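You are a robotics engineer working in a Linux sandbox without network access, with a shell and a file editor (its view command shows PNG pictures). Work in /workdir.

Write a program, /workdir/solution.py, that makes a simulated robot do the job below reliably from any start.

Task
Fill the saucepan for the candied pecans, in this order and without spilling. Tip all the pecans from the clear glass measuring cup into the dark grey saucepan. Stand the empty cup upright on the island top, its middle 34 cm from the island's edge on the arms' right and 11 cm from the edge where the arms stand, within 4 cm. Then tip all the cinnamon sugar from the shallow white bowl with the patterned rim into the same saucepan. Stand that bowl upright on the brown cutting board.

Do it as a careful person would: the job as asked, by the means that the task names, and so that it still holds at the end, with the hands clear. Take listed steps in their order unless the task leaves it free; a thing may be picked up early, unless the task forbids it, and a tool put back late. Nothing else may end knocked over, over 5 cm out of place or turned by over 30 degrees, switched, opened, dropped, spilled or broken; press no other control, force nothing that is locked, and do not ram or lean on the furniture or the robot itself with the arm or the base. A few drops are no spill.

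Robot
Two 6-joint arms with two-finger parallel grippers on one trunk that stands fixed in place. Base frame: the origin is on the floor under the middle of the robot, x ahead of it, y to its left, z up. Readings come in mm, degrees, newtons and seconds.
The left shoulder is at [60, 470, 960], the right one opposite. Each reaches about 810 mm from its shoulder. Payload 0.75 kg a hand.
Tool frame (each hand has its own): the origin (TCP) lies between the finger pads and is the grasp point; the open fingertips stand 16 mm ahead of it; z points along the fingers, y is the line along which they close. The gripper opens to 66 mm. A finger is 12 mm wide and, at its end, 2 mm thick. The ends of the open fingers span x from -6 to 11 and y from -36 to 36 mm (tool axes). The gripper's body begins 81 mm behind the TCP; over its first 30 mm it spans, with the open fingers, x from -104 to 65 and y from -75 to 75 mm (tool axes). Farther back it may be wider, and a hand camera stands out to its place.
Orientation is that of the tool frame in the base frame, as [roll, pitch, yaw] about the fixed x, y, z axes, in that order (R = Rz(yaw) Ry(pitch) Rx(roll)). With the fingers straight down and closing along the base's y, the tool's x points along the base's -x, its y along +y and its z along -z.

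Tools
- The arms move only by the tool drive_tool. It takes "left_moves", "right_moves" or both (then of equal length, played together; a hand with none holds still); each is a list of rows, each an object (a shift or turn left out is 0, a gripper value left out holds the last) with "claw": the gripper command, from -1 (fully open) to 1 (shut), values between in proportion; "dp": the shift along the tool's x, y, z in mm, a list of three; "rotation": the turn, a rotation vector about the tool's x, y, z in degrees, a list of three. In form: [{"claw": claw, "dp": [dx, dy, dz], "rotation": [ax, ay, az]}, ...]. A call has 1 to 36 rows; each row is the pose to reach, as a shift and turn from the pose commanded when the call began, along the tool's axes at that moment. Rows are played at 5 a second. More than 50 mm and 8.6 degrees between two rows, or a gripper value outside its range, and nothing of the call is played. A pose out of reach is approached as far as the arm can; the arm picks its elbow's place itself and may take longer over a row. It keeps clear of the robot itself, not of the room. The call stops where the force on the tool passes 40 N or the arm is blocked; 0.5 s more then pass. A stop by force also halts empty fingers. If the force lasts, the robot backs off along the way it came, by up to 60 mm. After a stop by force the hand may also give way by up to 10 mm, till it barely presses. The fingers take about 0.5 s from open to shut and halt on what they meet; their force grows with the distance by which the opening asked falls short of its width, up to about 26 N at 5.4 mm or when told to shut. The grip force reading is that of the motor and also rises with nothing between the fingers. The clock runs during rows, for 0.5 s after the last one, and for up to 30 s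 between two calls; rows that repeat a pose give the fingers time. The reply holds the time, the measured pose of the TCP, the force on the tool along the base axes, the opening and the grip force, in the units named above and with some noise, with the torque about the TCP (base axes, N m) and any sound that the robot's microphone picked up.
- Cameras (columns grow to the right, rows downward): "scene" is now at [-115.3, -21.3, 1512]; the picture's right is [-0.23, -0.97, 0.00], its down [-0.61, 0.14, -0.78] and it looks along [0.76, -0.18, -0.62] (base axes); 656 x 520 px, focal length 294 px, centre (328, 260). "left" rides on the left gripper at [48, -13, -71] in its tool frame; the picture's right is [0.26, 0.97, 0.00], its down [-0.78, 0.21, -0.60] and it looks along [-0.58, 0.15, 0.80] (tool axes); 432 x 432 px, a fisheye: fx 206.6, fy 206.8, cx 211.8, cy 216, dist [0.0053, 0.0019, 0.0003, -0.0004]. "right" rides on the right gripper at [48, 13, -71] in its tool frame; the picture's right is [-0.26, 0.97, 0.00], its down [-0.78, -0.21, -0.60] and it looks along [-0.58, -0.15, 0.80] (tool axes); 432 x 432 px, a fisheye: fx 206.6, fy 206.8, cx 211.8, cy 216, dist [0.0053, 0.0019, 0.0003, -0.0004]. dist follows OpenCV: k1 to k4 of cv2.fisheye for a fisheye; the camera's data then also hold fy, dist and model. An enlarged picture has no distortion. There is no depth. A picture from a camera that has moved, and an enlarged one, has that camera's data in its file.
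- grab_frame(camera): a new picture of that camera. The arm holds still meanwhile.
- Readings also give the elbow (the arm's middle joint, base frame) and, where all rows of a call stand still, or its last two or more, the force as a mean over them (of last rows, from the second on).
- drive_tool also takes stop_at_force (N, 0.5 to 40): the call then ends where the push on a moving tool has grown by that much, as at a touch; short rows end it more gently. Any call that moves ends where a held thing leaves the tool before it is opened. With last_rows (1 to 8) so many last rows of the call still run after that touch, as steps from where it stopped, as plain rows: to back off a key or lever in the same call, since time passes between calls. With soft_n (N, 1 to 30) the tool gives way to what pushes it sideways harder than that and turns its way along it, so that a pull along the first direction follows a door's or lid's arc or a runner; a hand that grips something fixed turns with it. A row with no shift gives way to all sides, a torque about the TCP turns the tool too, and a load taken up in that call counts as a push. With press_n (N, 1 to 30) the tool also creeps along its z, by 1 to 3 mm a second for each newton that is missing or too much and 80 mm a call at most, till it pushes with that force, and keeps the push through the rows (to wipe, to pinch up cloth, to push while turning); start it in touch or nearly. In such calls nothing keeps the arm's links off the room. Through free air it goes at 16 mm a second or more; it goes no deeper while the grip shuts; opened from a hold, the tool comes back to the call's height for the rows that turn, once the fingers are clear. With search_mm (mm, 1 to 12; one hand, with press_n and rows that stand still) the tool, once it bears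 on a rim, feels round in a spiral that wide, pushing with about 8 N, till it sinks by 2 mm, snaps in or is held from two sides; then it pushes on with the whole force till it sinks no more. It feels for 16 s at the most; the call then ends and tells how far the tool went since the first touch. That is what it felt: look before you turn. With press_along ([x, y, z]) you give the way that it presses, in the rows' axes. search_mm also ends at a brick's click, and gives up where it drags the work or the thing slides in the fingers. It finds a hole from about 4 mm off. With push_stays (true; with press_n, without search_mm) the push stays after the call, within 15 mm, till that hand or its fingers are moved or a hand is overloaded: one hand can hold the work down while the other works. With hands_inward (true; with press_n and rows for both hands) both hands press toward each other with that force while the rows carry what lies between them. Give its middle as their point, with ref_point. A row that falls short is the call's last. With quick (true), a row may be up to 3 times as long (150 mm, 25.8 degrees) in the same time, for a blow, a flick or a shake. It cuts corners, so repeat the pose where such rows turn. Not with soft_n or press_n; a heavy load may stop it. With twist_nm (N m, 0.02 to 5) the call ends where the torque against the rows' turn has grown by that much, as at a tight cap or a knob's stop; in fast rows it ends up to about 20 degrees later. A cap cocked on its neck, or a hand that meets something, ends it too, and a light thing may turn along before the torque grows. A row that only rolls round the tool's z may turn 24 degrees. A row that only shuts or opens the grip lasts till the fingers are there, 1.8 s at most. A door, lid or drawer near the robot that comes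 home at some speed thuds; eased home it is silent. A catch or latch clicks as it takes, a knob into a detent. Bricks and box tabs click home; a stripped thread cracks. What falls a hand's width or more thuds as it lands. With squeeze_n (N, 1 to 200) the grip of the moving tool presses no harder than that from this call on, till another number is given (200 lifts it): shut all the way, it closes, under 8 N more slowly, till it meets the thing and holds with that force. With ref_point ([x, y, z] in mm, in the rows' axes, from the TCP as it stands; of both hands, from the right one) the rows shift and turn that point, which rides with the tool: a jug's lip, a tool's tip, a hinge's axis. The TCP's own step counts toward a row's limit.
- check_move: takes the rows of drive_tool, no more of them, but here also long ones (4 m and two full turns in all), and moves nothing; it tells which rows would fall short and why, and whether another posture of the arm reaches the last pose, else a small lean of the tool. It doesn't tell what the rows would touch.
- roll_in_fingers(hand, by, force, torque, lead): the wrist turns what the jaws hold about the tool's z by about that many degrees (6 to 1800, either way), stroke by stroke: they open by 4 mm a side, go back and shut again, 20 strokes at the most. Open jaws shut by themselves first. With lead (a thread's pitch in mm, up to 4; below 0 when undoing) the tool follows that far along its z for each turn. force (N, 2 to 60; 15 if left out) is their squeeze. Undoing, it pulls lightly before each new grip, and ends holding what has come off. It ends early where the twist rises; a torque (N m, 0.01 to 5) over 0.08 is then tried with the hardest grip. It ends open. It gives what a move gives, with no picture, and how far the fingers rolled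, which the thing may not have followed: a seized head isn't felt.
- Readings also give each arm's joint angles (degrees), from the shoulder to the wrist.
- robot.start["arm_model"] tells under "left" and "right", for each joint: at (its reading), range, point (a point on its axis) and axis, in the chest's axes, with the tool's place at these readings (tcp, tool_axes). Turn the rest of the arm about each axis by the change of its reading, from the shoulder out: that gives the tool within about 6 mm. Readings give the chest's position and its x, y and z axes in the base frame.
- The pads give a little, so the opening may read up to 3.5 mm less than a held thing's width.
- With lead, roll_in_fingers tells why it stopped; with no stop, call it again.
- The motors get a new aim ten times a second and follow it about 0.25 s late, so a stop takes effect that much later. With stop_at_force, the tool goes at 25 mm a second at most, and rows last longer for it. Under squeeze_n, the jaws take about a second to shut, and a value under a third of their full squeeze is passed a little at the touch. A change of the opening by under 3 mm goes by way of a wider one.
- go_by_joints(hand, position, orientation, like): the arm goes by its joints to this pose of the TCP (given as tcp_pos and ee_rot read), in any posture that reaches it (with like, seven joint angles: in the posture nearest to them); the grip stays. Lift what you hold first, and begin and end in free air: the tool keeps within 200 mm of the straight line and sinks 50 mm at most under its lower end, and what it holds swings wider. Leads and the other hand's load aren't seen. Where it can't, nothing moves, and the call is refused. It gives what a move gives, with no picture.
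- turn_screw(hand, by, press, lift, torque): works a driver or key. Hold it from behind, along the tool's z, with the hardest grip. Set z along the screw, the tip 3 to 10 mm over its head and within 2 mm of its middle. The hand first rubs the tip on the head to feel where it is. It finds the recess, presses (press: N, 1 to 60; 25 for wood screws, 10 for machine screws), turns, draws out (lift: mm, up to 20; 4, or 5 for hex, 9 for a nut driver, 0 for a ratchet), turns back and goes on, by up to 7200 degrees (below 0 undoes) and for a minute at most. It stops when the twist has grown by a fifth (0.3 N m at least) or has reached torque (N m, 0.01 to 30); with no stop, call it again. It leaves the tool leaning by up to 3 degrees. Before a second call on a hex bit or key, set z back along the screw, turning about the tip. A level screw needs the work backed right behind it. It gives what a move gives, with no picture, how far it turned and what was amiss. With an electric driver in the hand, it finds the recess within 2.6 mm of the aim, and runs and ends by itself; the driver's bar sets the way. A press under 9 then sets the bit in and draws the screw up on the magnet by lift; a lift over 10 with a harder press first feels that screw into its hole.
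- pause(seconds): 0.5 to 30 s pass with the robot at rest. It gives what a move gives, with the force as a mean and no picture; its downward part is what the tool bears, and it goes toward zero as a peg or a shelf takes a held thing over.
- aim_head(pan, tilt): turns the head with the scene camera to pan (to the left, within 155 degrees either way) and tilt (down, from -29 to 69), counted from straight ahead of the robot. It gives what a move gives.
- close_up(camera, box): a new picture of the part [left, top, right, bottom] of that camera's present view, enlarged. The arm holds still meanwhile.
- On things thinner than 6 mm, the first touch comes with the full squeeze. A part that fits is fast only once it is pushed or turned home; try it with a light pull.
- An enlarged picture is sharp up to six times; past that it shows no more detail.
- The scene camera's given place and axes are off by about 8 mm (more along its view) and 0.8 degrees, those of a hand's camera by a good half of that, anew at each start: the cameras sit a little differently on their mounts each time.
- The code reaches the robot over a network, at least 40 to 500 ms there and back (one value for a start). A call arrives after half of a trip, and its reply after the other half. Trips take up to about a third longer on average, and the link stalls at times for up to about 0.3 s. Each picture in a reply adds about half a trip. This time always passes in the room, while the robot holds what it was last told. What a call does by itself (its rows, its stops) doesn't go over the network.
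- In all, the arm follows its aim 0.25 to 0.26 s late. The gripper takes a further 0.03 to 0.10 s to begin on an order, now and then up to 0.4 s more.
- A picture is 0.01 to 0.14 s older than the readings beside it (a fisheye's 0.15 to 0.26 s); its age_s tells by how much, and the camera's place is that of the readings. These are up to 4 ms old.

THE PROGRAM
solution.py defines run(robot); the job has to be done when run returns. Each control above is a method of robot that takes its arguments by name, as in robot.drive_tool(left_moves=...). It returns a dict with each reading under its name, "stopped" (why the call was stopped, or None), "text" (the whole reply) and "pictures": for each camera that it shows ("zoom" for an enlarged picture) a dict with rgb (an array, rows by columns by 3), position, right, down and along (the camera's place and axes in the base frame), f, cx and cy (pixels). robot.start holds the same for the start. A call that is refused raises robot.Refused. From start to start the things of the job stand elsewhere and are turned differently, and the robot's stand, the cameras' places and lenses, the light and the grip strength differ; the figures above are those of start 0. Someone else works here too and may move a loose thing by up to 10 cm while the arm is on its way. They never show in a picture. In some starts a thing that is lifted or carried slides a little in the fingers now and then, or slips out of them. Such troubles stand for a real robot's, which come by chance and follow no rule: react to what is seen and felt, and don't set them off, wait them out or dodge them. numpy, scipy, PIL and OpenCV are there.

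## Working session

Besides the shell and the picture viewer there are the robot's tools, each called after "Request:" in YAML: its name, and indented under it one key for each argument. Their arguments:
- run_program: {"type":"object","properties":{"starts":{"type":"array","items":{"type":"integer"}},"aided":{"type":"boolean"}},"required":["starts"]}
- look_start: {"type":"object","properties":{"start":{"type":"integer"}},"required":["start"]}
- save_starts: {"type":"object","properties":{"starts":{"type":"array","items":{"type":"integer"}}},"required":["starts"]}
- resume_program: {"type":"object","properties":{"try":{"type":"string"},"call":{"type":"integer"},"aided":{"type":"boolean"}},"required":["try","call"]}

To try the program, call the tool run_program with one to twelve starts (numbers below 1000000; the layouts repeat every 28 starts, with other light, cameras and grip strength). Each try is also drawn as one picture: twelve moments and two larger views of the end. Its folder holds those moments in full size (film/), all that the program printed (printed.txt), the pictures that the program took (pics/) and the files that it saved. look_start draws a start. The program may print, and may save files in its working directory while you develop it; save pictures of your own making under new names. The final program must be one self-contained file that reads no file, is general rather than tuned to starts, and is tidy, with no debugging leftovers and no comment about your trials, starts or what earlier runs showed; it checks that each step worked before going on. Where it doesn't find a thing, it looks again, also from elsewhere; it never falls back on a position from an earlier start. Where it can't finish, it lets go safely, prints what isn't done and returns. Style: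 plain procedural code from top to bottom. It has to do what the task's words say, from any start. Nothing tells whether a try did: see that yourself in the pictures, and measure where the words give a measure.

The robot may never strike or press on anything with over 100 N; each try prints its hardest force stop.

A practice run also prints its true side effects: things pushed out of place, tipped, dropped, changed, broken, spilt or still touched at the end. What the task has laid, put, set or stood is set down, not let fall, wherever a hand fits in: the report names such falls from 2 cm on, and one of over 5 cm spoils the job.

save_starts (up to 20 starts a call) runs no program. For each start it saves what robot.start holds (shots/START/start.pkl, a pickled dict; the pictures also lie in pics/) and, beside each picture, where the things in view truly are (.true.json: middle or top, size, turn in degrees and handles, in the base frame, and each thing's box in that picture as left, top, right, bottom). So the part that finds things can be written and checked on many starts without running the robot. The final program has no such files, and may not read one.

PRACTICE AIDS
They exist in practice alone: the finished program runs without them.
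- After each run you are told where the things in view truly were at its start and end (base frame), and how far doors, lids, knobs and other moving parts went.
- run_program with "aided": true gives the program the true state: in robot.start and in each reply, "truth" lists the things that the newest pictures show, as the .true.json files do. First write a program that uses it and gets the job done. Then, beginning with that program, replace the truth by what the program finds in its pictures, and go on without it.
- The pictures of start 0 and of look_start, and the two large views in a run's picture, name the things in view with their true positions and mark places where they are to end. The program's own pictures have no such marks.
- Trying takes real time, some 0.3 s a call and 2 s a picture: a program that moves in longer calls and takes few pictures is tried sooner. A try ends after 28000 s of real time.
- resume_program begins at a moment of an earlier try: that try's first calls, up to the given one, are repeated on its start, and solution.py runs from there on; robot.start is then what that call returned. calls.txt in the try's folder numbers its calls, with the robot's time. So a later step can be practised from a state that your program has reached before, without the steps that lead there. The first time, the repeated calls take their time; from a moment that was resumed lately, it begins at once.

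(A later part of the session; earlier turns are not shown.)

Request:
run_program:
  starts: [400,401,402,403,404,405,406,407,408,409,410,411]
  aided: false

```text
start 400: the program ran to its end; ended at 247 s after 156 calls; force stops 5, the hardest at 40 N; side effects: none; picture: runs/050_start400/film.png
truly, at the start (base frame, mm): glass measuring cup middle [484.0, -179.0, 961.0], turned -75.0 degrees; saucepan middle [548.0, 47.0, 988.0], turned 0.0 degrees; island top middle [940.0, 427.0, 898.0], turned 90.0 degrees; patterned bowl middle [556.0, 253.0, 946.0], turned 11.0 degrees
truly, at the end (base frame, mm): glass measuring cup middle [423.0, -174.0, 961.0], turned -61.0 degrees; saucepan middle [548.0, 48.0, 988.0], turned 0.0 degrees; island top middle [940.0, 427.0, 898.0], turned 90.0 degrees; patterned bowl middle [556.0, 244.0, 946.0], turned 7.0 degrees; cutting board top [572.0, 106.0, 921.0], turned 90.0 degrees
truly, parts that move: island top drawer slides from 0 (shut) to 390 (open) mm: 0 at the start, 0 to 0 on the way, 0 at the end
Setback: the right arm was stopped in row 6 (right hand): the force on the tool passed its limit at 40 N (the readings are from after the stop); the commanded pose is now the measured one.
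Done.

start 401: the program ran to its end; ended at 173 s after 105 calls; force stops 0; side effects: none; picture: runs/050_start401/film.png
truly, at the start (base frame, mm): glass measuring cup middle [484.0, -179.0, 961.0], turned -75.0 degrees; saucepan middle [548.0, 47.0, 988.0], turned 0.0 degrees; island top middle [940.0, 427.0, 898.0], turned 90.0 degrees; patterned bowl middle [559.0, 261.0, 946.0], turned 175.0 degrees
truly, at the end (base frame, mm): glass measuring cup middle [410.0, -194.0, 961.0], turned -82.0 degrees; saucepan middle [548.0, 47.0, 988.0], turned 0.0 degrees; island top middle [940.0, 427.0, 898.0], turned 90.0 degrees; patterned bowl middle [562.0, 230.0, 946.0], turned 171.0 degrees; cutting board top [572.0, 106.0, 921.0], turned 90.0 degrees
truly, parts that move: island top drawer slides from 0 (shut) to 390 (open) mm: 0 at the start, 0 to 0 on the way, 0 at the end
Done.

start 402: the program ran to its end; ended at 184 s after 105 calls; force stops 0; side effects: none; picture: runs/050_start402/film.png
truly, at the start (base frame, mm): glass measuring cup middle [534.0, -129.0, 961.0], turned -75.0 degrees; saucepan middle [598.0, 97.0, 988.0], turned 0.0 degrees; island top middle [990.0, 477.0, 898.0], turned 90.0 degrees; patterned bowl middle [542.0, 282.0, 946.0], turned -179.0 degrees
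truly, at the end (base frame, mm): glass measuring cup middle [448.0, -133.0, 961.0], turned -70.0 degrees; saucepan middle [598.0, 97.0, 988.0], turned 0.0 degrees; island top middle [990.0, 477.0, 898.0], turned 90.0 degrees; patterned bowl middle [549.0, 298.0, 946.0], turned -177.0 degrees
truly, parts that move: island top drawer slides from 0 (shut) to 390 (open) mm: 0 at the start, 0 to 0 on the way, 0 at the end
Done.

start 403: the program ran to its end; ended at 181 s after 105 calls; force stops 0; side effects: none; picture: runs/050_start403/film.png
truly, at the start (base frame, mm): glass measuring cup middle [484.0, -179.0, 961.0], turned -75.0 degrees; saucepan middle [548.0, 47.0, 988.0], turned 0.0 degrees; island top middle [940.0, 427.0, 898.0], turned 90.0 degrees; patterned bowl middle [529.0, 254.0, 946.0], turned -93.0 degrees
truly, at the end (base frame, mm): glass measuring cup middle [406.0, -188.0, 961.0], turned -76.0 degrees; saucepan middle [548.0, 47.0, 988.0], turned 0.0 degrees; island top middle [940.0, 427.0, 898.0], turned 90.0 degrees; patterned bowl middle [531.0, 245.0, 946.0], turned -94.0 degrees; cutting board top [572.0, 106.0, 921.0], turned 90.0 degrees
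truly, parts that move: island top drawer slides from 0 (shut) to 390 (open) mm: 0 at the start, 0 to 0 on the way, 0 at the end
Done.

start 404: the program ran to its end; ended at 173 s after 121 calls; force stops 1, the hardest at 40 N; side effects: measuring cup tipped; picture: runs/050_start404/film.png
truly, at the start (base frame, mm): glass measuring cup middle [484.0, -179.0, 961.0], turned -75.0 degrees; saucepan middle [548.0, 47.0, 988.0], turned 0.0 degrees; island top middle [940.0, 427.0, 898.0], turned 90.0 degrees; patterned bowl middle [502.0, 251.0, 946.0], turned -87.0 degrees
truly, at the end (base frame, mm): glass measuring cup middle [470.0, -184.0, 954.0], turned -93.0 degrees; saucepan middle [548.0, 48.0, 988.0], turned 0.0 degrees; island top middle [940.0, 427.0, 898.0], turned 90.0 degrees; patterned bowl middle [502.0, 251.0, 946.0], turned -87.0 degrees
truly, parts that move: island top drawer slides from 0 (shut) to 390 (open) mm: 0 at the start, 0 to 0 on the way, 0 at the end
Setback: the measuring cup is sliding out of the fingers.
Setback: the measuring cup isn't under the fingers any more.
Setback: the measuring cup isn't under the fingers any more.
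Setback: the measuring cup isn't under the fingers any more.
Setback: the measuring cup isn't under the fingers any more.
Setback: the measuring cup has to be stood upright first.
Giving up, as the measuring cup has had all its attempts.
Not done: tip all the pecans into the saucepan; stand the cup on the island top; tip all the cinnamon sugar into the saucepan; stand the bowl on the cutting board.

start 405: the program ran to its end; ended at 179 s after 106 calls; force stops 0; side effects: none; picture: runs/050_start405/film.png
truly, at the start (base frame, mm): glass measuring cup middle [484.0, -179.0, 961.0], turned -75.0 degrees; saucepan middle [548.0, 47.0, 988.0], turned 0.0 degrees; island top middle [940.0, 427.0, 898.0], turned 90.0 degrees; patterned bowl middle [618.0, 243.0, 946.0], turned -94.0 degrees
truly, at the end (base frame, mm): glass measuring cup middle [405.0, -182.0, 961.0], turned -75.0 degrees; saucepan middle [548.0, 47.0, 988.0], turned 0.0 degrees; island top middle [940.0, 427.0, 898.0], turned 90.0 degrees; patterned bowl middle [621.0, 234.0, 946.0], turned -98.0 degrees; cutting board top [572.0, 106.0, 921.0], turned 90.0 degrees
truly, parts that move: island top drawer slides from 0 (shut) to 390 (open) mm: 0 at the start, 0 to 0 on the way, 0 at the end
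Done.

start 406: the program ran to its end; ended at 185 s after 104 calls; force stops 0; side effects: none; picture: runs/050_start406/film.png
truly, at the start (base frame, mm): glass measuring cup middle [484.0, -179.0, 961.0], turned -75.0 degrees; saucepan middle [548.0, 47.0, 988.0], turned 0.0 degrees; island top middle [940.0, 427.0, 898.0], turned 90.0 degrees; patterned bowl middle [531.0, 266.0, 946.0], turned 6.0 degrees
truly, at the end (base frame, mm): glass measuring cup middle [402.0, -180.0, 961.0], turned -69.0 degrees; saucepan middle [548.0, 47.0, 988.0], turned 0.0 degrees; island top middle [940.0, 427.0, 898.0], turned 90.0 degrees; patterned bowl middle [538.0, 254.0, 946.0], turned 9.0 degrees; cutting board top [572.0, 106.0, 921.0], turned 90.0 degrees
truly, parts that move: island top drawer slides from 0 (shut) to 390 (open) mm: 0 at the start, 0 to 0 on the way, 0 at the end
Done.

start 407: the program ran to its end; ended at 181 s after 106 calls; force stops 0; side effects: none; picture: runs/050_start407/film.png
truly, at the start (base frame, mm): glass measuring cup middle [484.0, -179.0, 961.0], turned -75.0 degrees; saucepan middle [548.0, 47.0, 988.0], turned 0.0 degrees; island top middle [940.0, 427.0, 898.0], turned 90.0 degrees; patterned bowl middle [507.0, 256.0, 946.0], turned 94.0 degrees
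truly, at the end (base frame, mm): glass measuring cup middle [403.0, -183.0, 961.0], turned -77.0 degrees; saucepan middle [548.0, 47.0, 988.0], turned 0.0 degrees; island top middle [940.0, 427.0, 898.0], turned 90.0 degrees; patterned bowl middle [517.0, 260.0, 946.0], turned 99.0 degrees; cutting board top [572.0, 106.0, 921.0], turned 90.0 degrees
truly, parts that move: island top drawer slides from 0 (shut) to 390 (open) mm: 0 at the start, 0 to 0 on the way, 0 at the end
Done.

start 408: the program ran to its end; ended at 168 s after 104 calls; force stops 0; side effects: none; picture: runs/050_start408/film.png
truly, at the start (base frame, mm): glass measuring cup middle [484.0, -279.0, 961.0], turned -75.0 degrees; saucepan middle [548.0, -53.0, 988.0], turned 0.0 degrees; island top middle [940.0, 327.0, 898.0], turned 90.0 degrees; patterned bowl middle [518.0, 145.0, 946.0], turned -78.0 degrees; cutting board top [572.0, 6.0, 921.0], turned 90.0 degrees; small green bowl middle [656.0, -363.0, 949.0], turned 90.0 degrees; sugar spoon middle [656.0, -335.0, 962.0], turned -88.0 degrees
truly, at the end (base frame, mm): glass measuring cup middle [402.0, -269.0, 961.0], turned -74.0 degrees; saucepan middle [548.0, -52.0, 988.0], turned 0.0 degrees; island top middle [940.0, 327.0, 898.0], turned 90.0 degrees; patterned bowl middle [524.0, 147.0, 946.0], turned -75.0 degrees; cutting board top [572.0, 6.0, 921.0], turned 90.0 degrees; small green bowl middle [656.0, -363.0, 949.0], turned 90.0 degrees; sugar spoon middle [656.0, -335.0, 962.0], turned -88.0 degrees
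truly, parts that move: island top drawer slides from 0 (shut) to 390 (open) mm: 0 at the start, 0 to 0 on the way, 0 at the end
Done.

start 409: the program ran to its end; ended at 201 s after 105 calls; force stops 0; side effects: none; picture: runs/050_start409/film.png
truly, at the start (base frame, mm): glass measuring cup middle [484.0, -129.0, 961.0], turned -75.0 degrees; saucepan middle [548.0, 97.0, 988.0], turned 0.0 degrees; island top middle [940.0, 477.0, 898.0], turned 90.0 degrees; patterned bowl middle [536.0, 299.0, 946.0], turned -169.0 degrees
truly, at the end (base frame, mm): glass measuring cup middle [409.0, -124.0, 961.0], turned -83.0 degrees; saucepan middle [548.0, 97.0, 988.0], turned 0.0 degrees; island top middle [940.0, 477.0, 898.0], turned 90.0 degrees; patterned bowl middle [537.0, 279.0, 946.0], turned -176.0 degrees
truly, parts that move: island top drawer slides from 0 (shut) to 390 (open) mm: 0 at the start, 0 to 0 on the way, 0 at the end
Done.

start 410: the program ran to its end; ended at 231 s after 157 calls; force stops 0; side effects: none; picture: runs/050_start410/film.png
truly, at the start (base frame, mm): glass measuring cup middle [484.0, -179.0, 961.0], turned -75.0 degrees; saucepan middle [548.0, 47.0, 988.0], turned 0.0 degrees; island top middle [940.0, 427.0, 898.0], turned 90.0 degrees; patterned bowl middle [607.0, 234.0, 946.0], turned -177.0 degrees
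truly, at the end (base frame, mm): glass measuring cup middle [410.0, -173.0, 961.0], turned -57.0 degrees; saucepan middle [548.0, 47.0, 988.0], turned 0.0 degrees; island top middle [940.0, 427.0, 898.0], turned 90.0 degrees; patterned bowl middle [610.0, 234.0, 946.0], turned -178.0 degrees; cutting board top [572.0, 106.0, 921.0], turned 90.0 degrees
truly, parts that move: island top drawer slides from 0 (shut) to 390 (open) mm: 0 at the start, 0 to 0 on the way, 0 at the end
Setback: the measuring cup is sliding out of the fingers.
Setback: the measuring cup is prying the fingers apart.
Done.

start 411: the program ran to its end; ended at 207 s after 107 calls; force stops 0; side effects: none; picture: runs/050_start411/film.png
truly, at the start (base frame, mm): glass measuring cup middle [484.0, -279.0, 961.0], turned -75.0 degrees; saucepan middle [548.0, -53.0, 988.0], turned 0.0 degrees; island top middle [940.0, 327.0, 898.0], turned 90.0 degrees; patterned bowl middle [556.0, 156.0, 946.0], turned -10.0 degrees; small green bowl middle [656.0, -363.0, 949.0], turned 90.0 degrees; sugar spoon middle [656.0, -335.0, 962.0], turned -88.0 degrees
truly, at the end (base frame, mm): glass measuring cup middle [400.0, -276.0, 961.0], turned -81.0 degrees; saucepan middle [548.0, -53.0, 988.0], turned 0.0 degrees; island top middle [940.0, 327.0, 898.0], turned 90.0 degrees; patterned bowl middle [557.0, 141.0, 946.0], turned -11.0 degrees; cutting board top [572.0, 6.0, 921.0], turned 90.0 degrees; small green bowl middle [656.0, -363.0, 949.0], turned 90.0 degrees
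truly, parts that move: island top drawer slides from 0 (shut) to 390 (open) mm: 0 at the start, 0 to 0 on the way, 0 at the end
Done.
```

```bash
cd /workdir; ls; ls runs | tail -30
```

```text
__pycache__
dev
pics
runs
shots
solution.py
src
start0
046_start316
046_start317
046_start319
046_start320
047_start142
048_start142
049_start321
049_start322
049_start323
049_start324
049_start326
049_start327
049_start329
049_start330
049_start331
049_start332
049_start333
049_start335
050_start400
050_start401
050_start402
050_start403
050_start404
050_start405
050_start406
050_start407
050_start408
050_start409
050_start410
050_start411
```

```bash
cd /workdir; cat src/f_task.py
```

```text
# ---------------------------------------------------------------- the job

def bring(bot, arm, path, **pace):
    """Take the held vessel through these poses."""
    move(bot, arm, [within_reach(arm, V @ arm['hold']['grip'], REACH) for V in path], tries=5, **pace)


def is_holding(bot, arm):
    return arm['hold'] is not None and bot['now'][arm['hand'] + '_gripper_width'] > 1.2


def check_hold(bot, arm):
    """Measure how the vessel sits in the fingers now, and make sure that it sits well."""
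    hold = arm['hold']
    vessel = hold['vessel']
    if not is_holding(bot, arm):
        raise Setback(f"the {vessel['name']} has left the fingers")
    if bot['now'][arm['hand'] + '_gripper_width'] > hold['width'] + 4.0:
        raise Setback(f"the {vessel['name']} is prying the fingers apart")
    seen = measure_grip(bot, arm)
    depth = -hold['grip'][2, 3] / np.cos(np.radians(vessel['wall']))
    if not seen or depth < vessel['depth'] - 10.0 or gap(hold['grip'], hold['pinch'])[1] > 22.0:
        raise Setback(f"the {vessel['name']} is sliding out of the fingers")


def hover_over(bot, arm, vessel):
    """Bring the open hand over the vessel, seeking that anew if it has been moved. Returns its pose."""
    for _ in range(4):
        V = find(bot, arm, vessel['name'])
        view = shifted(V @ choose_pinch(arm, vessel, V)[1], 105.0 * UP)
        move(bot, arm, [within_reach(arm, view, REACH)], tries=3, mm=35, deg=8, claw=HALF_OPEN)
        V = see_vessel(bot, arm, vessel, V, 45.0)
        if V is not None:
            return V
        move(bot, arm, [arm['home']], tries=3, mm=35, deg=8)
    raise Setback(f"the hand's camera doesn't find the {vessel['name']}")


def pick_up(bot, arm, vessel):
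    V = hover_over(bot, arm, vessel)
    if vessel is CUP:
        align_cameras(bot, vessel, V)
    bearing, grip = choose_pinch(arm, vessel, V)
    down = inward(vessel, bearing)
    poised = V @ shifted(grip, -58.0 * down)
    move(bot, arm, [poised], mm=15)
    settle(bot, arm, poised, 4.0)
    V = see_vessel(bot, arm, vessel, V, 20.0)
    if V is None:
        raise Setback(f"the {vessel['name']} isn't under the fingers any more")
    arm['way_out'] = -V[:3, :3] @ down
    if not settle(bot, arm, V @ shifted(grip, -52.0 * down), 3.0):
        raise Setback(f"the hand can't be lined up with the {vessel['name']}")
    move(bot, arm, [V @ shifted(grip, -15.0 * down)], mm=10)
    move(bot, arm, [V @ grip], mm=6)
    settle(bot, arm, V @ grip, 3.0)
    arm['hold'] = {'vessel': vessel, 'bearing': bearing, 'pinch': grip, 'grip': grip, 'rest': V, 'model': None,
                   'width': min(set_claw(bot, arm, SHUT), 9.0)}
    if leans(V):
        upright = Rotation.align_vectors([UP], [V[:3, 2]])[0].as_matrix() @ V[:3, :3]
        arm['hold']['rest'] = pose(upright, goal_place(bot, vessel, pose(upright, [*V[:2, 3], vessel['rim_z']])))
        raise Setback(f"the {vessel['name']} has to be stood upright first")
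    check_hold(bot, arm)


def lift(bot, arm, height):
    """Raise the held vessel off its stand, making sure on the way that the pinch holds."""
    for up in np.linspace(0.0, height, int(np.ceil(height / 35.0)) + 1)[1:]:
        bring(bot, arm, [shifted(arm['hold']['rest'], up * UP)], mm=12)
        check_hold(bot, arm)


def tip_out(bot, arm):
    """Empty the held vessel into the pan and bring it back upright to where it was."""
    hold, way_back = arm['hold'], [arm['goal']]
    pan = bot['pan'] = find(bot, arm, 'saucepan')[:3, 3]
    plan = plan_pour(arm, hold, pan)
    try:
        move(bot, arm, plan[:1], tries=5, mm=20, deg=4)
        check_hold(bot, arm)
        plan = plan_pour(arm, hold, pan)
        way_back.insert(0, plan[0])
        move(bot, arm, plan[:2], tries=5, mm=12, deg=3)
        check_hold(bot, arm)
        if pan_has_moved(bot, pan):
            raise Setback('the saucepan has been moved')
        error = reading_error(bot, arm, np.zeros(3))
        plan = plan_pour(arm, hold, pan - error)
        move(bot, arm, plan[2:4], tries=5, mm=10, deg=2)
        drift = reading_error(bot, arm, error) - error
        plan = [within_reach(arm, shifted(T, -drift), REACH) for T in plan]
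        move(bot, arm, plan[4:], tries=5, mm=10, deg=1.5)
        rocked = [rolled(plan[-1], roll) for roll in (6, -6, 6, -6, 0)]
        move(bot, arm, rocked, tries=2, deg=6.0, correct=False)
        bot['now'] = bot['robot'].pause(seconds=1.0)
        arm['pours'] += 1
    finally:
        if is_holding(bot, arm):
            if len(way_back) > 1:
                way_back[:1] = plan_return(arm, hold, arm['goal'], way_back[0])
            for T in way_back:
                move(bot, arm, [T], tries=5, mm=15, deg=4, correct=T is way_back[-1])


def goal_place(bot, vessel, V):
    """Where the middle of the rim is to stand, for a vessel that has stood at V."""
    if vessel is CUP:
        middle = carried(bot['landmark'], [CUP_FROM_FRONT, CUP_FROM_RIGHT, 0.0])
        return np.array([*(middle - CUP_MIDDLE * V[:3, 0])[:2], V[2, 3]])
    x, y = BOARD_HALF - vessel['radius'] - 12.0
    spots = carried(bot['landmark'], np.mgrid[-x:x:41j, -y:y:61j, 0:1].reshape(3, -1).T)[:, :2]
    spots = spots[np.linalg.norm(spots - bot['pan'][:2], axis=1) > PAN_RADIUS + vessel['radius'] + 30.0]
    return np.array([*spots[np.linalg.norm(spots - V[:2, 3], axis=1).argmin()], V[2, 3]])


def check_placed(bot, arm, vessel):
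    bot['landmark'] = find(bot, arm, vessel['landmark'])
    V = find(bot, arm, vessel['name'])
    if leans(V) or np.linalg.norm(goal_place(bot, vessel, V) - V[:3, 3]) > 24.0:
        raise Setback(f"the {vessel['name']} doesn't stand at its place")


def feel_for_surface(bot, arm, level):
    """Lower the held vessel till the hand stops following. Near the surface's level, less proof of that is enough."""
    vessel, lagging = arm['hold']['vessel'], 0.0
    while held_pose(bot, arm)[2, 3] > level + vessel['height'] - 30.0:
        before = here(bot, arm)
        if glide(bot, arm, [shifted(arm['goal'], -8.0 * UP)], mm=4.1, correct=False):
            return
        sunk = before[2, 3] - here(bot, arm)[2, 3]
        lagging = 0.0 if sunk > 6.0 else lagging + 8.0 - sunk
        if lagging > (6.0 if carried(held_pose(bot, arm), outline(vessel))[:, 2].min() < level + 6.0 else 13.0):
            return
    raise Setback(f"there is nothing under the {vessel['name']}")


def set_down(bot, arm, place):
    """Stand the held vessel with the middle of its rim at that place, feeling for the surface, and let go."""
    hold = arm['hold']
    V = pose(hold['rest'][:3, :3], place)
    now = held_pose(bot, arm)
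    height = now[2, 3] - place[2]
    if np.linalg.norm(now[:2, 3] - place[:2]) > 25.0:
        bring(bot, arm, [shifted(now, max(30.0 - height, 0.0) * UP), shifted(V, max(height, 30.0) * UP)], mm=20)
    if held_pose(bot, arm)[2, 3] - place[2] > 22.0:
        bring(bot, arm, [shifted(V, 22.0 * UP)], mm=15)
        settle(bot, arm, shifted(V, 22.0 * UP) @ hold['grip'], 4.0)
    feel_for_surface(bot, arm, place[2] - hold['vessel']['height'])
    arm['way_out'] = -V[:3, :3] @ inward(hold['vessel'], hold['bearing'])
    withdraw(bot, arm)


def withdraw(bot, arm):
    """Open the fingers and take them up, off whatever is between them."""
    T = here(bot, arm)
    arm.update(hold=None, sag=FREE_SAG, goal=T)
    glide(bot, arm, [T], correct=False)
    set_claw(bot, arm, HALF_OPEN)
    glide(bot, arm, [shifted(T, 25.0 * arm['way_out'])], mm=8)
    glide(bot, arm, [shifted(T, 60.0 * arm['way_out'])], mm=12)
    T = shifted(T, 60.0 * arm['way_out'])
    glide(bot, arm, [within_reach(arm, shifted(T, max(1100.0 - T[2, 3], 0.0) * UP))])


def let_go(bot, arm):
    """After a setback: stand whatever is held back where it came from, and take the hand away."""
    hold = arm['hold']
    if is_holding(bot, arm):
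        low = shifted(hold['rest'] @ hold['pinch'], 35.0 * UP)
        if here(bot, arm)[2, 3] > low[2, 3]:
            glide(bot, arm, [low], mm=20)
    if is_holding(bot, arm):
        measure_grip(bot, arm)
        set_down(bot, arm, hold['rest'][:3, 3])
    else:
        withdraw(bot, arm)
    glide(bot, arm, [arm['home']], mm=35, deg=8)


def empty_into_pan(bot, arm):
    """Tip the held vessel out, a second time if need be. Tells whether it then looks empty."""
    vessel = arm['hold']['vessel']
    lift(bot, arm, PAN_RIM_Z + CLEARANCE + vessel['height'] - vessel['rim_z'] + 8.0)
    while not (arm['pours'] and is_empty(bot, arm)):
        if arm['pours'] == 2:
            return False
        tip_out(bot, arm)
        check_hold(bot, arm)
    return True


def serve(bot, arm, vessel, todo):
    """Empty one vessel into the pan and stand it at its place, striking each step that has worked off the list."""
    poured = False
    for attempt in range(ATTEMPTS):
        try:
            if attempt:
                let_go(bot, arm)
            bot['landmark'] = find(bot, arm, vessel['landmark'])
            pick_up(bot, arm, vessel)
            if poured:
                lift(bot, arm, 30.0)
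            elif empty_into_pan(bot, arm):
                todo.remove(vessel['steps'][0])
            poured = True
            set_down(bot, arm, goal_place(bot, vessel, arm['hold']['rest']))
            move(bot, arm, [arm['home']], tries=3, mm=35, deg=8)
            check_placed(bot, arm, vessel)
            todo.remove(vessel['steps'][1])
            return
        except (Setback, bot['robot'].Refused) as setback:
            print(f'Setback: {setback}.')
    let_go(bot, arm)
    raise Setback(f"the {vessel['name']} has had all its attempts")


def run(robot):
    bot = {'robot': robot, 'now': robot.start, 'view': None, 'offset': np.zeros(3)}
    todo = CUP['steps'] + BOWL['steps']
    try:
        for vessel in (CUP, BOWL):
            serve(bot, describe_arm(robot.start, vessel['hand']), vessel, todo)
    except (Setback, robot.Refused) as setback:
        print(f'Giving up, as {setback}.')
    print(f"Not done: {'; '.join(todo)}." if todo else 'Done.')
```

```bash
cd /workdir; cat src/a_head.py src/b_geom.py src/c_arm.py
```

```text
"""Tip the pecans and then the cinnamon sugar into the saucepan, and stand the empty vessels down.

Both vessels are wider than the gripper, so each is pinched by its wall. Lengths are in mm, angles in degrees.
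A vessel's frame has its origin in the middle of the rim and z up its axis; the cup's x points at its handle.
"""
import itertools

import cv2
import numpy as np
from scipy.optimize import least_squares
from scipy.spatial.transform import Rotation

X, Y, UP = np.eye(3)

# The kitchen and the job.
COUNTER_Z = 915.0
BOARD_Z, BOARD_HALF = 921.0, np.array([162.0, 222.0])
PAN_RIM_Z, PAN_RADIUS = 1006.0, 91.0
CUP_FROM_RIGHT, CUP_FROM_FRONT = 340.0, 110.0
CUP_MIDDLE = 18.0       # from its axis towards its handle
CUP = {
    'name': 'measuring cup', 'hand': 'right', 'radius': 55.5, 'height': 93.0, 'rim_z': 1008.0,
    'profile': [(57, 0), (50, -46), (43, -93)], 'extras': [(70, 0, -12), (98, 0, -30), (98, 0, -62), (-69, 0, 0)],
    'wall': 8.0, 'slant': 33.0, 'depth': 20.0, 'pinch_turn': -47.0, 'keep_off': [(0, 55), (180, 25)],
    'weight': 0.5, 'throw': 36.0,
    'tilts': [35, 60, 80, 92, 106, 118, 128], 'dips': [0, 0, 0.5, 0.8, 1, 1, 0.3],
    'lip_turns': [(50, 15), (50, 0), (35, 0), (35, -15), (20, -15), (65, 25)], 'play': [0, 2.5, 22, 12, 35, 3],
    'landmark': "island's corner",
    'steps': ['tip all the pecans into the saucepan', 'stand the cup on the island top'],
}
BOWL = {
    'name': 'bowl', 'hand': 'left', 'radius': 73.0, 'height': 49.0, 'rim_z': 970.0,
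    'profile': [(78, 0), (58, -28), (35, -49)], 'extras': [],
    'wall': 35.0, 'slant': 0.0, 'depth': 17.0, 'pinch_turn': 0.0, 'keep_off': [],
    'weight': 0.3, 'throw': 10.0,
    'tilts': [18, 36, 50, 64, 82, 100, 115], 'dips': [0] * 7,
    'lip_turns': [(55, 45), (70, 55)], 'play': [8, 2, 15, 10, 25, 6],
    'landmark': 'cutting board',
    'steps': ['tip all the cinnamon sugar into the saucepan', 'stand the bowl on the cutting board'],
}

# The arms.
REACH = 556.0           # shoulder to wrist; farther out, joint friction alone reads as an overload
EASY_REACH = 525.0
CLEARANCE = 24.0        # kept over the pan's rim
LIFTABLE = 1540.0       # the most leverage that a shoulder can still raise
FREE_SAG = np.array([0.0, 0.6, -0.3, 0.0, 0.0, 0.0])        # in stictions, as is the most that is believed
MOST_SAG = np.array([4.0, 2.2, 2.5, 6.0, 6.0, 6.0])
ATTEMPTS = 6
HEAD_VIEWS = [(0.0, 45.0), (-25.0, 50.0), (25.0, 50.0)]     # pan and tilt
LOOKOUT_Z = 1170.0
HALF_OPEN, SHUT = 0.0, 1.0
FOREARM_TO_TOOL = np.array([[0.0, 0, 1], [0, 1, 0], [-1, 0, 0]])
HAND_POINTS = np.array(
    [(x, y, z) for x in (-30, 30) for y in (-75, 75) for z in (-81, -111)]
    + [(x, y, z) for x, z in ((65, -60), (65, -95), (-104, -81), (-135, -110), (-135, -160)) for y in (-27, 27)]
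    + [(x, y, z) for x in (-35, 35) for y in (-35, 35) for z in (-150, -235)], float)


class Setback(Exception):
    """A step didn't work."""


# ---------------------------------------------------------------- geometry

def unit(v):
    return np.asarray(v, float) / np.linalg.norm(v)


def heading(deg):
    a = np.radians(deg)
    return np.stack([np.cos(a), np.sin(a), np.zeros_like(a, float)], -1)


def azimuth(v):
    return float(np.degrees(np.arctan2(v[1], v[0])))


def wrap(deg):
    return (deg + 180.0) % 360.0 - 180.0


def turn(axis, deg):
    return Rotation.from_rotvec(unit(axis) * deg, degrees=True).as_matrix()


def rotvec(R):
    return Rotation.from_matrix(R).as_rotvec(degrees=True)


def pose(R, p):
    T = np.eye(4)
    T[:3, :3], T[:3, 3] = R, p
    return T


def shifted(T, d):
    return pose(T[:3, :3], T[:3, 3] + d)


def rolled(T, deg):
    return pose(T[:3, :3] @ turn(UP, deg), T[:3, 3])


def carried(T, points):
    return np.asarray(points, float) @ T[:3, :3].T + T[:3, 3]


def gap(A, B):
    """Distance and angle between two poses."""
    return np.linalg.norm(A[:3, 3] - B[:3, 3]), np.linalg.norm(rotvec(A[:3, :3] @ B[:3, :3].T))


def leans(V):
    return V[2, 2] < np.cos(np.radians(15.0))


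def arc(radius, z, first, last, count):
    return radius * heading(np.linspace(first, last, count)) + z * UP


def circle(radius, z=0.0, count=36):
    return arc(radius, z, 0.0, 360.0 - 360.0 / count, count)


def outline(vessel):
    """Points on the outside of a vessel, in its frame."""
    return np.vstack([circle(r, z) for r, z in vessel['profile']] + [np.reshape(vessel['extras'], (-1, 3))])


# ---------------------------------------------------------------- arms

def describe_arm(start, hand):
    model, home = start['arm_model'][hand], tool_pose(start, hand)
    shoulder, elbow, wrist = (np.array(model['point'][i]) for i in (1, 3, 5))
    return {
        'hand': hand, 'shoulder': shoulder + start['chest position'],
        'links': [np.linalg.norm(a - b) for a, b in ((shoulder, elbow), (elbow, wrist), (wrist, model['tcp']))],
        'home': home, 'goal': home, 'aim': home, 'sag': FREE_SAG, 'hold': None, 'way_out': UP,
        'mount': mount_error(start, hand), 'pours': 0,
    }


def tool_pose(reply, hand):
    R = Rotation.from_euler('xyz', reply[hand + '_ee_rot'], degrees=True).as_matrix()
    return pose(R, reply[hand + '_tcp_pos'])


def wrist_offset(arm, T):
    return T[:3, 3] - arm['links'][2] * T[:3, 2] - arm['shoulder']


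def arm_angles(arm, T):
    """Swivel, shoulder, elbow, forearm roll, wrist bend and hand roll that put the tool at T."""
    upper, fore = arm['links'][:2]
    w = wrist_offset(arm, T)
    d = min(np.linalg.norm(w), upper + fore - 0.1)
    at_shoulder = np.degrees(np.arccos((d * d + upper ** 2 - fore ** 2) / (2 * d * upper)))
    at_wrist = np.degrees(np.arccos((d * d + fore ** 2 - upper ** 2) / (2 * d * fore)))
    rise = np.degrees(np.arctan2(w[2], np.hypot(w[0], w[1])))
    forearm = turn(UP, azimuth(w)) @ turn(Y, at_wrist - rise)
    wrist = Rotation.from_matrix(forearm.T @ T[:3, :3] @ FOREARM_TO_TOOL.T).as_euler('XYX', degrees=True)
    return np.r_[azimuth(w), rise + at_shoulder, at_shoulder + at_wrist, wrist]


def arm_pose(arm, q):
    upper = turn(UP, q[0]) @ turn(Y, -q[1])
    forearm = upper @ turn(Y, q[2])
    R = forearm @ Rotation.from_euler('XYX', q[3:], degrees=True).as_matrix() @ FOREARM_TO_TOOL
    return pose(R, arm['shoulder'] + np.array(arm['links']) @ [upper[:, 0], forearm[:, 0], R[:, 2]])


def on_wrist(arm, q, R):
    """The tool's pose with swivel, shoulder and elbow at q and the tool turned as R."""
    straight = arm_pose(arm, np.r_[q[:3], 0.0, 0.0, 0.0])
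    return pose(R, straight[:3, 3] + arm['links'][2] * (R[:, 2] - straight[:3, 2]))


def steps(arm, A, B, mm, deg):
    """The way from A to B in pieces of about mm and deg, with swivel, shoulder and elbow turning evenly."""
    far, angle = gap(A, B)
    count = max(1, int(np.ceil(max(far / mm, angle / deg))))
    qa, qb, spin = arm_angles(arm, A), arm_angles(arm, B), Rotation.from_matrix(B[:3, :3] @ A[:3, :3].T).as_rotvec()
    return [on_wrist(arm, qa + s * (qb - qa), Rotation.from_rotvec(s * spin).as_matrix() @ A[:3, :3])
            for s in np.arange(1, count + 1) / count]


def strain(arm, poses):
    """By how many degrees the poses ask for an awkward wrist: 0 if they are all comfortable."""
    q = np.array([arm_angles(arm, T) for T in poses])
    return max(0.0, 20 - q[:, 4].min(), q[:, 4].max() - 116, np.abs(q[:, [3, 5]]).max() - 162)


def within_reach(arm, T, reach=EASY_REACH):
    """T, drawn level towards the shoulder as far as it is beyond reach."""
    w = wrist_offset(arm, T)
    beyond = np.hypot(w[0], w[1]) - np.sqrt(max(reach ** 2 - w[2] ** 2, 0.0))
    return shifted(T, -max(beyond, 0.0) * heading(azimuth(w)))


def stiction(arm, T):
    """How far each joint's command must lead before the joint moves."""
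    lever = np.linalg.norm((T[:3, 3] - arm['shoulder'])[:2])
    return np.array([0.15, 0.0022 * lever, 0.55, 0.4, 0.3, 0.3])


def here(bot, arm):
    return tool_pose(bot['now'], arm['hand'])


def held_pose(bot, arm):
    return here(bot, arm) @ np.linalg.inv(arm['hold']['grip'])


def play(bot, arm, aims, claw=None):
    """Send commanded poses to the arm. Returns why it stopped early, or None."""
    aims = [T for A, B in zip([arm['aim']] + aims, aims) for T in steps(arm, A, B, 40.0, 8.4)]
    for first in range(0, len(aims), 36):
        chunk = aims[first:first + 36]
        rows = []
        for T in chunk:
            D = np.linalg.inv(arm['aim']) @ T
            rows.append({'dp': D[:3, 3].tolist(), 'rotation': rotvec(D[:3, :3]).tolist()})
            if claw is not None:
                rows[-1]['claw'] = claw
        bot['now'] = bot['robot'].drive_tool(**{arm['hand'] + '_moves': rows})
        if bot['now']['stopped'] or 'out of reach' in bot['now']['text']:
            arm['aim'] = arm['goal'] = here(bot, arm)
            return bot['now']['stopped'] or 'at the end of its reach'
        arm['aim'] = chunk[-1]
    return None


def glide(bot, arm, path, mm=25.0, deg=6.0, claw=None, correct=True):
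    """Take the tool along the path, with each joint's command leading by its sag and its stiction.

    With correct, the move starts from where the tool has really got to, and the sag is learnt from where it ends.
    """
    origin = here(bot, arm) if correct else arm['goal']
    q, way, aims = arm_angles(arm, origin), np.zeros(6), []
    for T in [T for A, B in zip([origin] + path, path) for T in steps(arm, A, B, mm, deg)]:
        q_before, q = q, arm_angles(arm, T)
        way = np.clip(0.6 * way + wrap(q - q_before) / 0.2, -1, 1)
        aims.append(arm_pose(arm, q + stiction(arm, T) * (arm['sag'] + way)))
    arm['goal'] = path[-1]
    stopped = play(bot, arm, aims, claw)
    if correct and not stopped:
        lag = wrap(arm_angles(arm, arm['aim']) - arm_angles(arm, here(bot, arm)))
        arm['sag'] = np.clip(lag / stiction(arm, arm['goal']) - way, -MOST_SAG, MOST_SAG)
    return stopped


def move(bot, arm, path, tries=1, **pace):
    """Glide along the path. In free air, where only the joints' friction can stop the arm, give it several tries."""
    for _ in range(tries):
        origin = here(bot, arm)
        stopped = glide(bot, arm, path, **pace)
        if not stopped:
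            return
        if 'force' not in stopped:
            break
        path = [T for A, B in zip([origin] + path, path) for T in steps(arm, A, B, 20.0, 6.0)]
        path = path[int(np.argmin([np.dot(gap(T, here(bot, arm)), (1, 3)) for T in path])):]
    raise Setback(f"the {arm['hand']} arm was {stopped}")


def settle(bot, arm, T, within):
    """Correct the tool's place till it is that near to T; tells whether it is about there."""
    for _ in range(3):
        if gap(T, here(bot, arm))[0] < within or glide(bot, arm, [T], mm=8):
            break
    return gap(T, here(bot, arm))[0] < 3 * within


def set_claw(bot, arm, claw):
    play(bot, arm, [arm['aim']] * 4, claw)
    return bot['now'][arm['hand'] + '_gripper_width']
```

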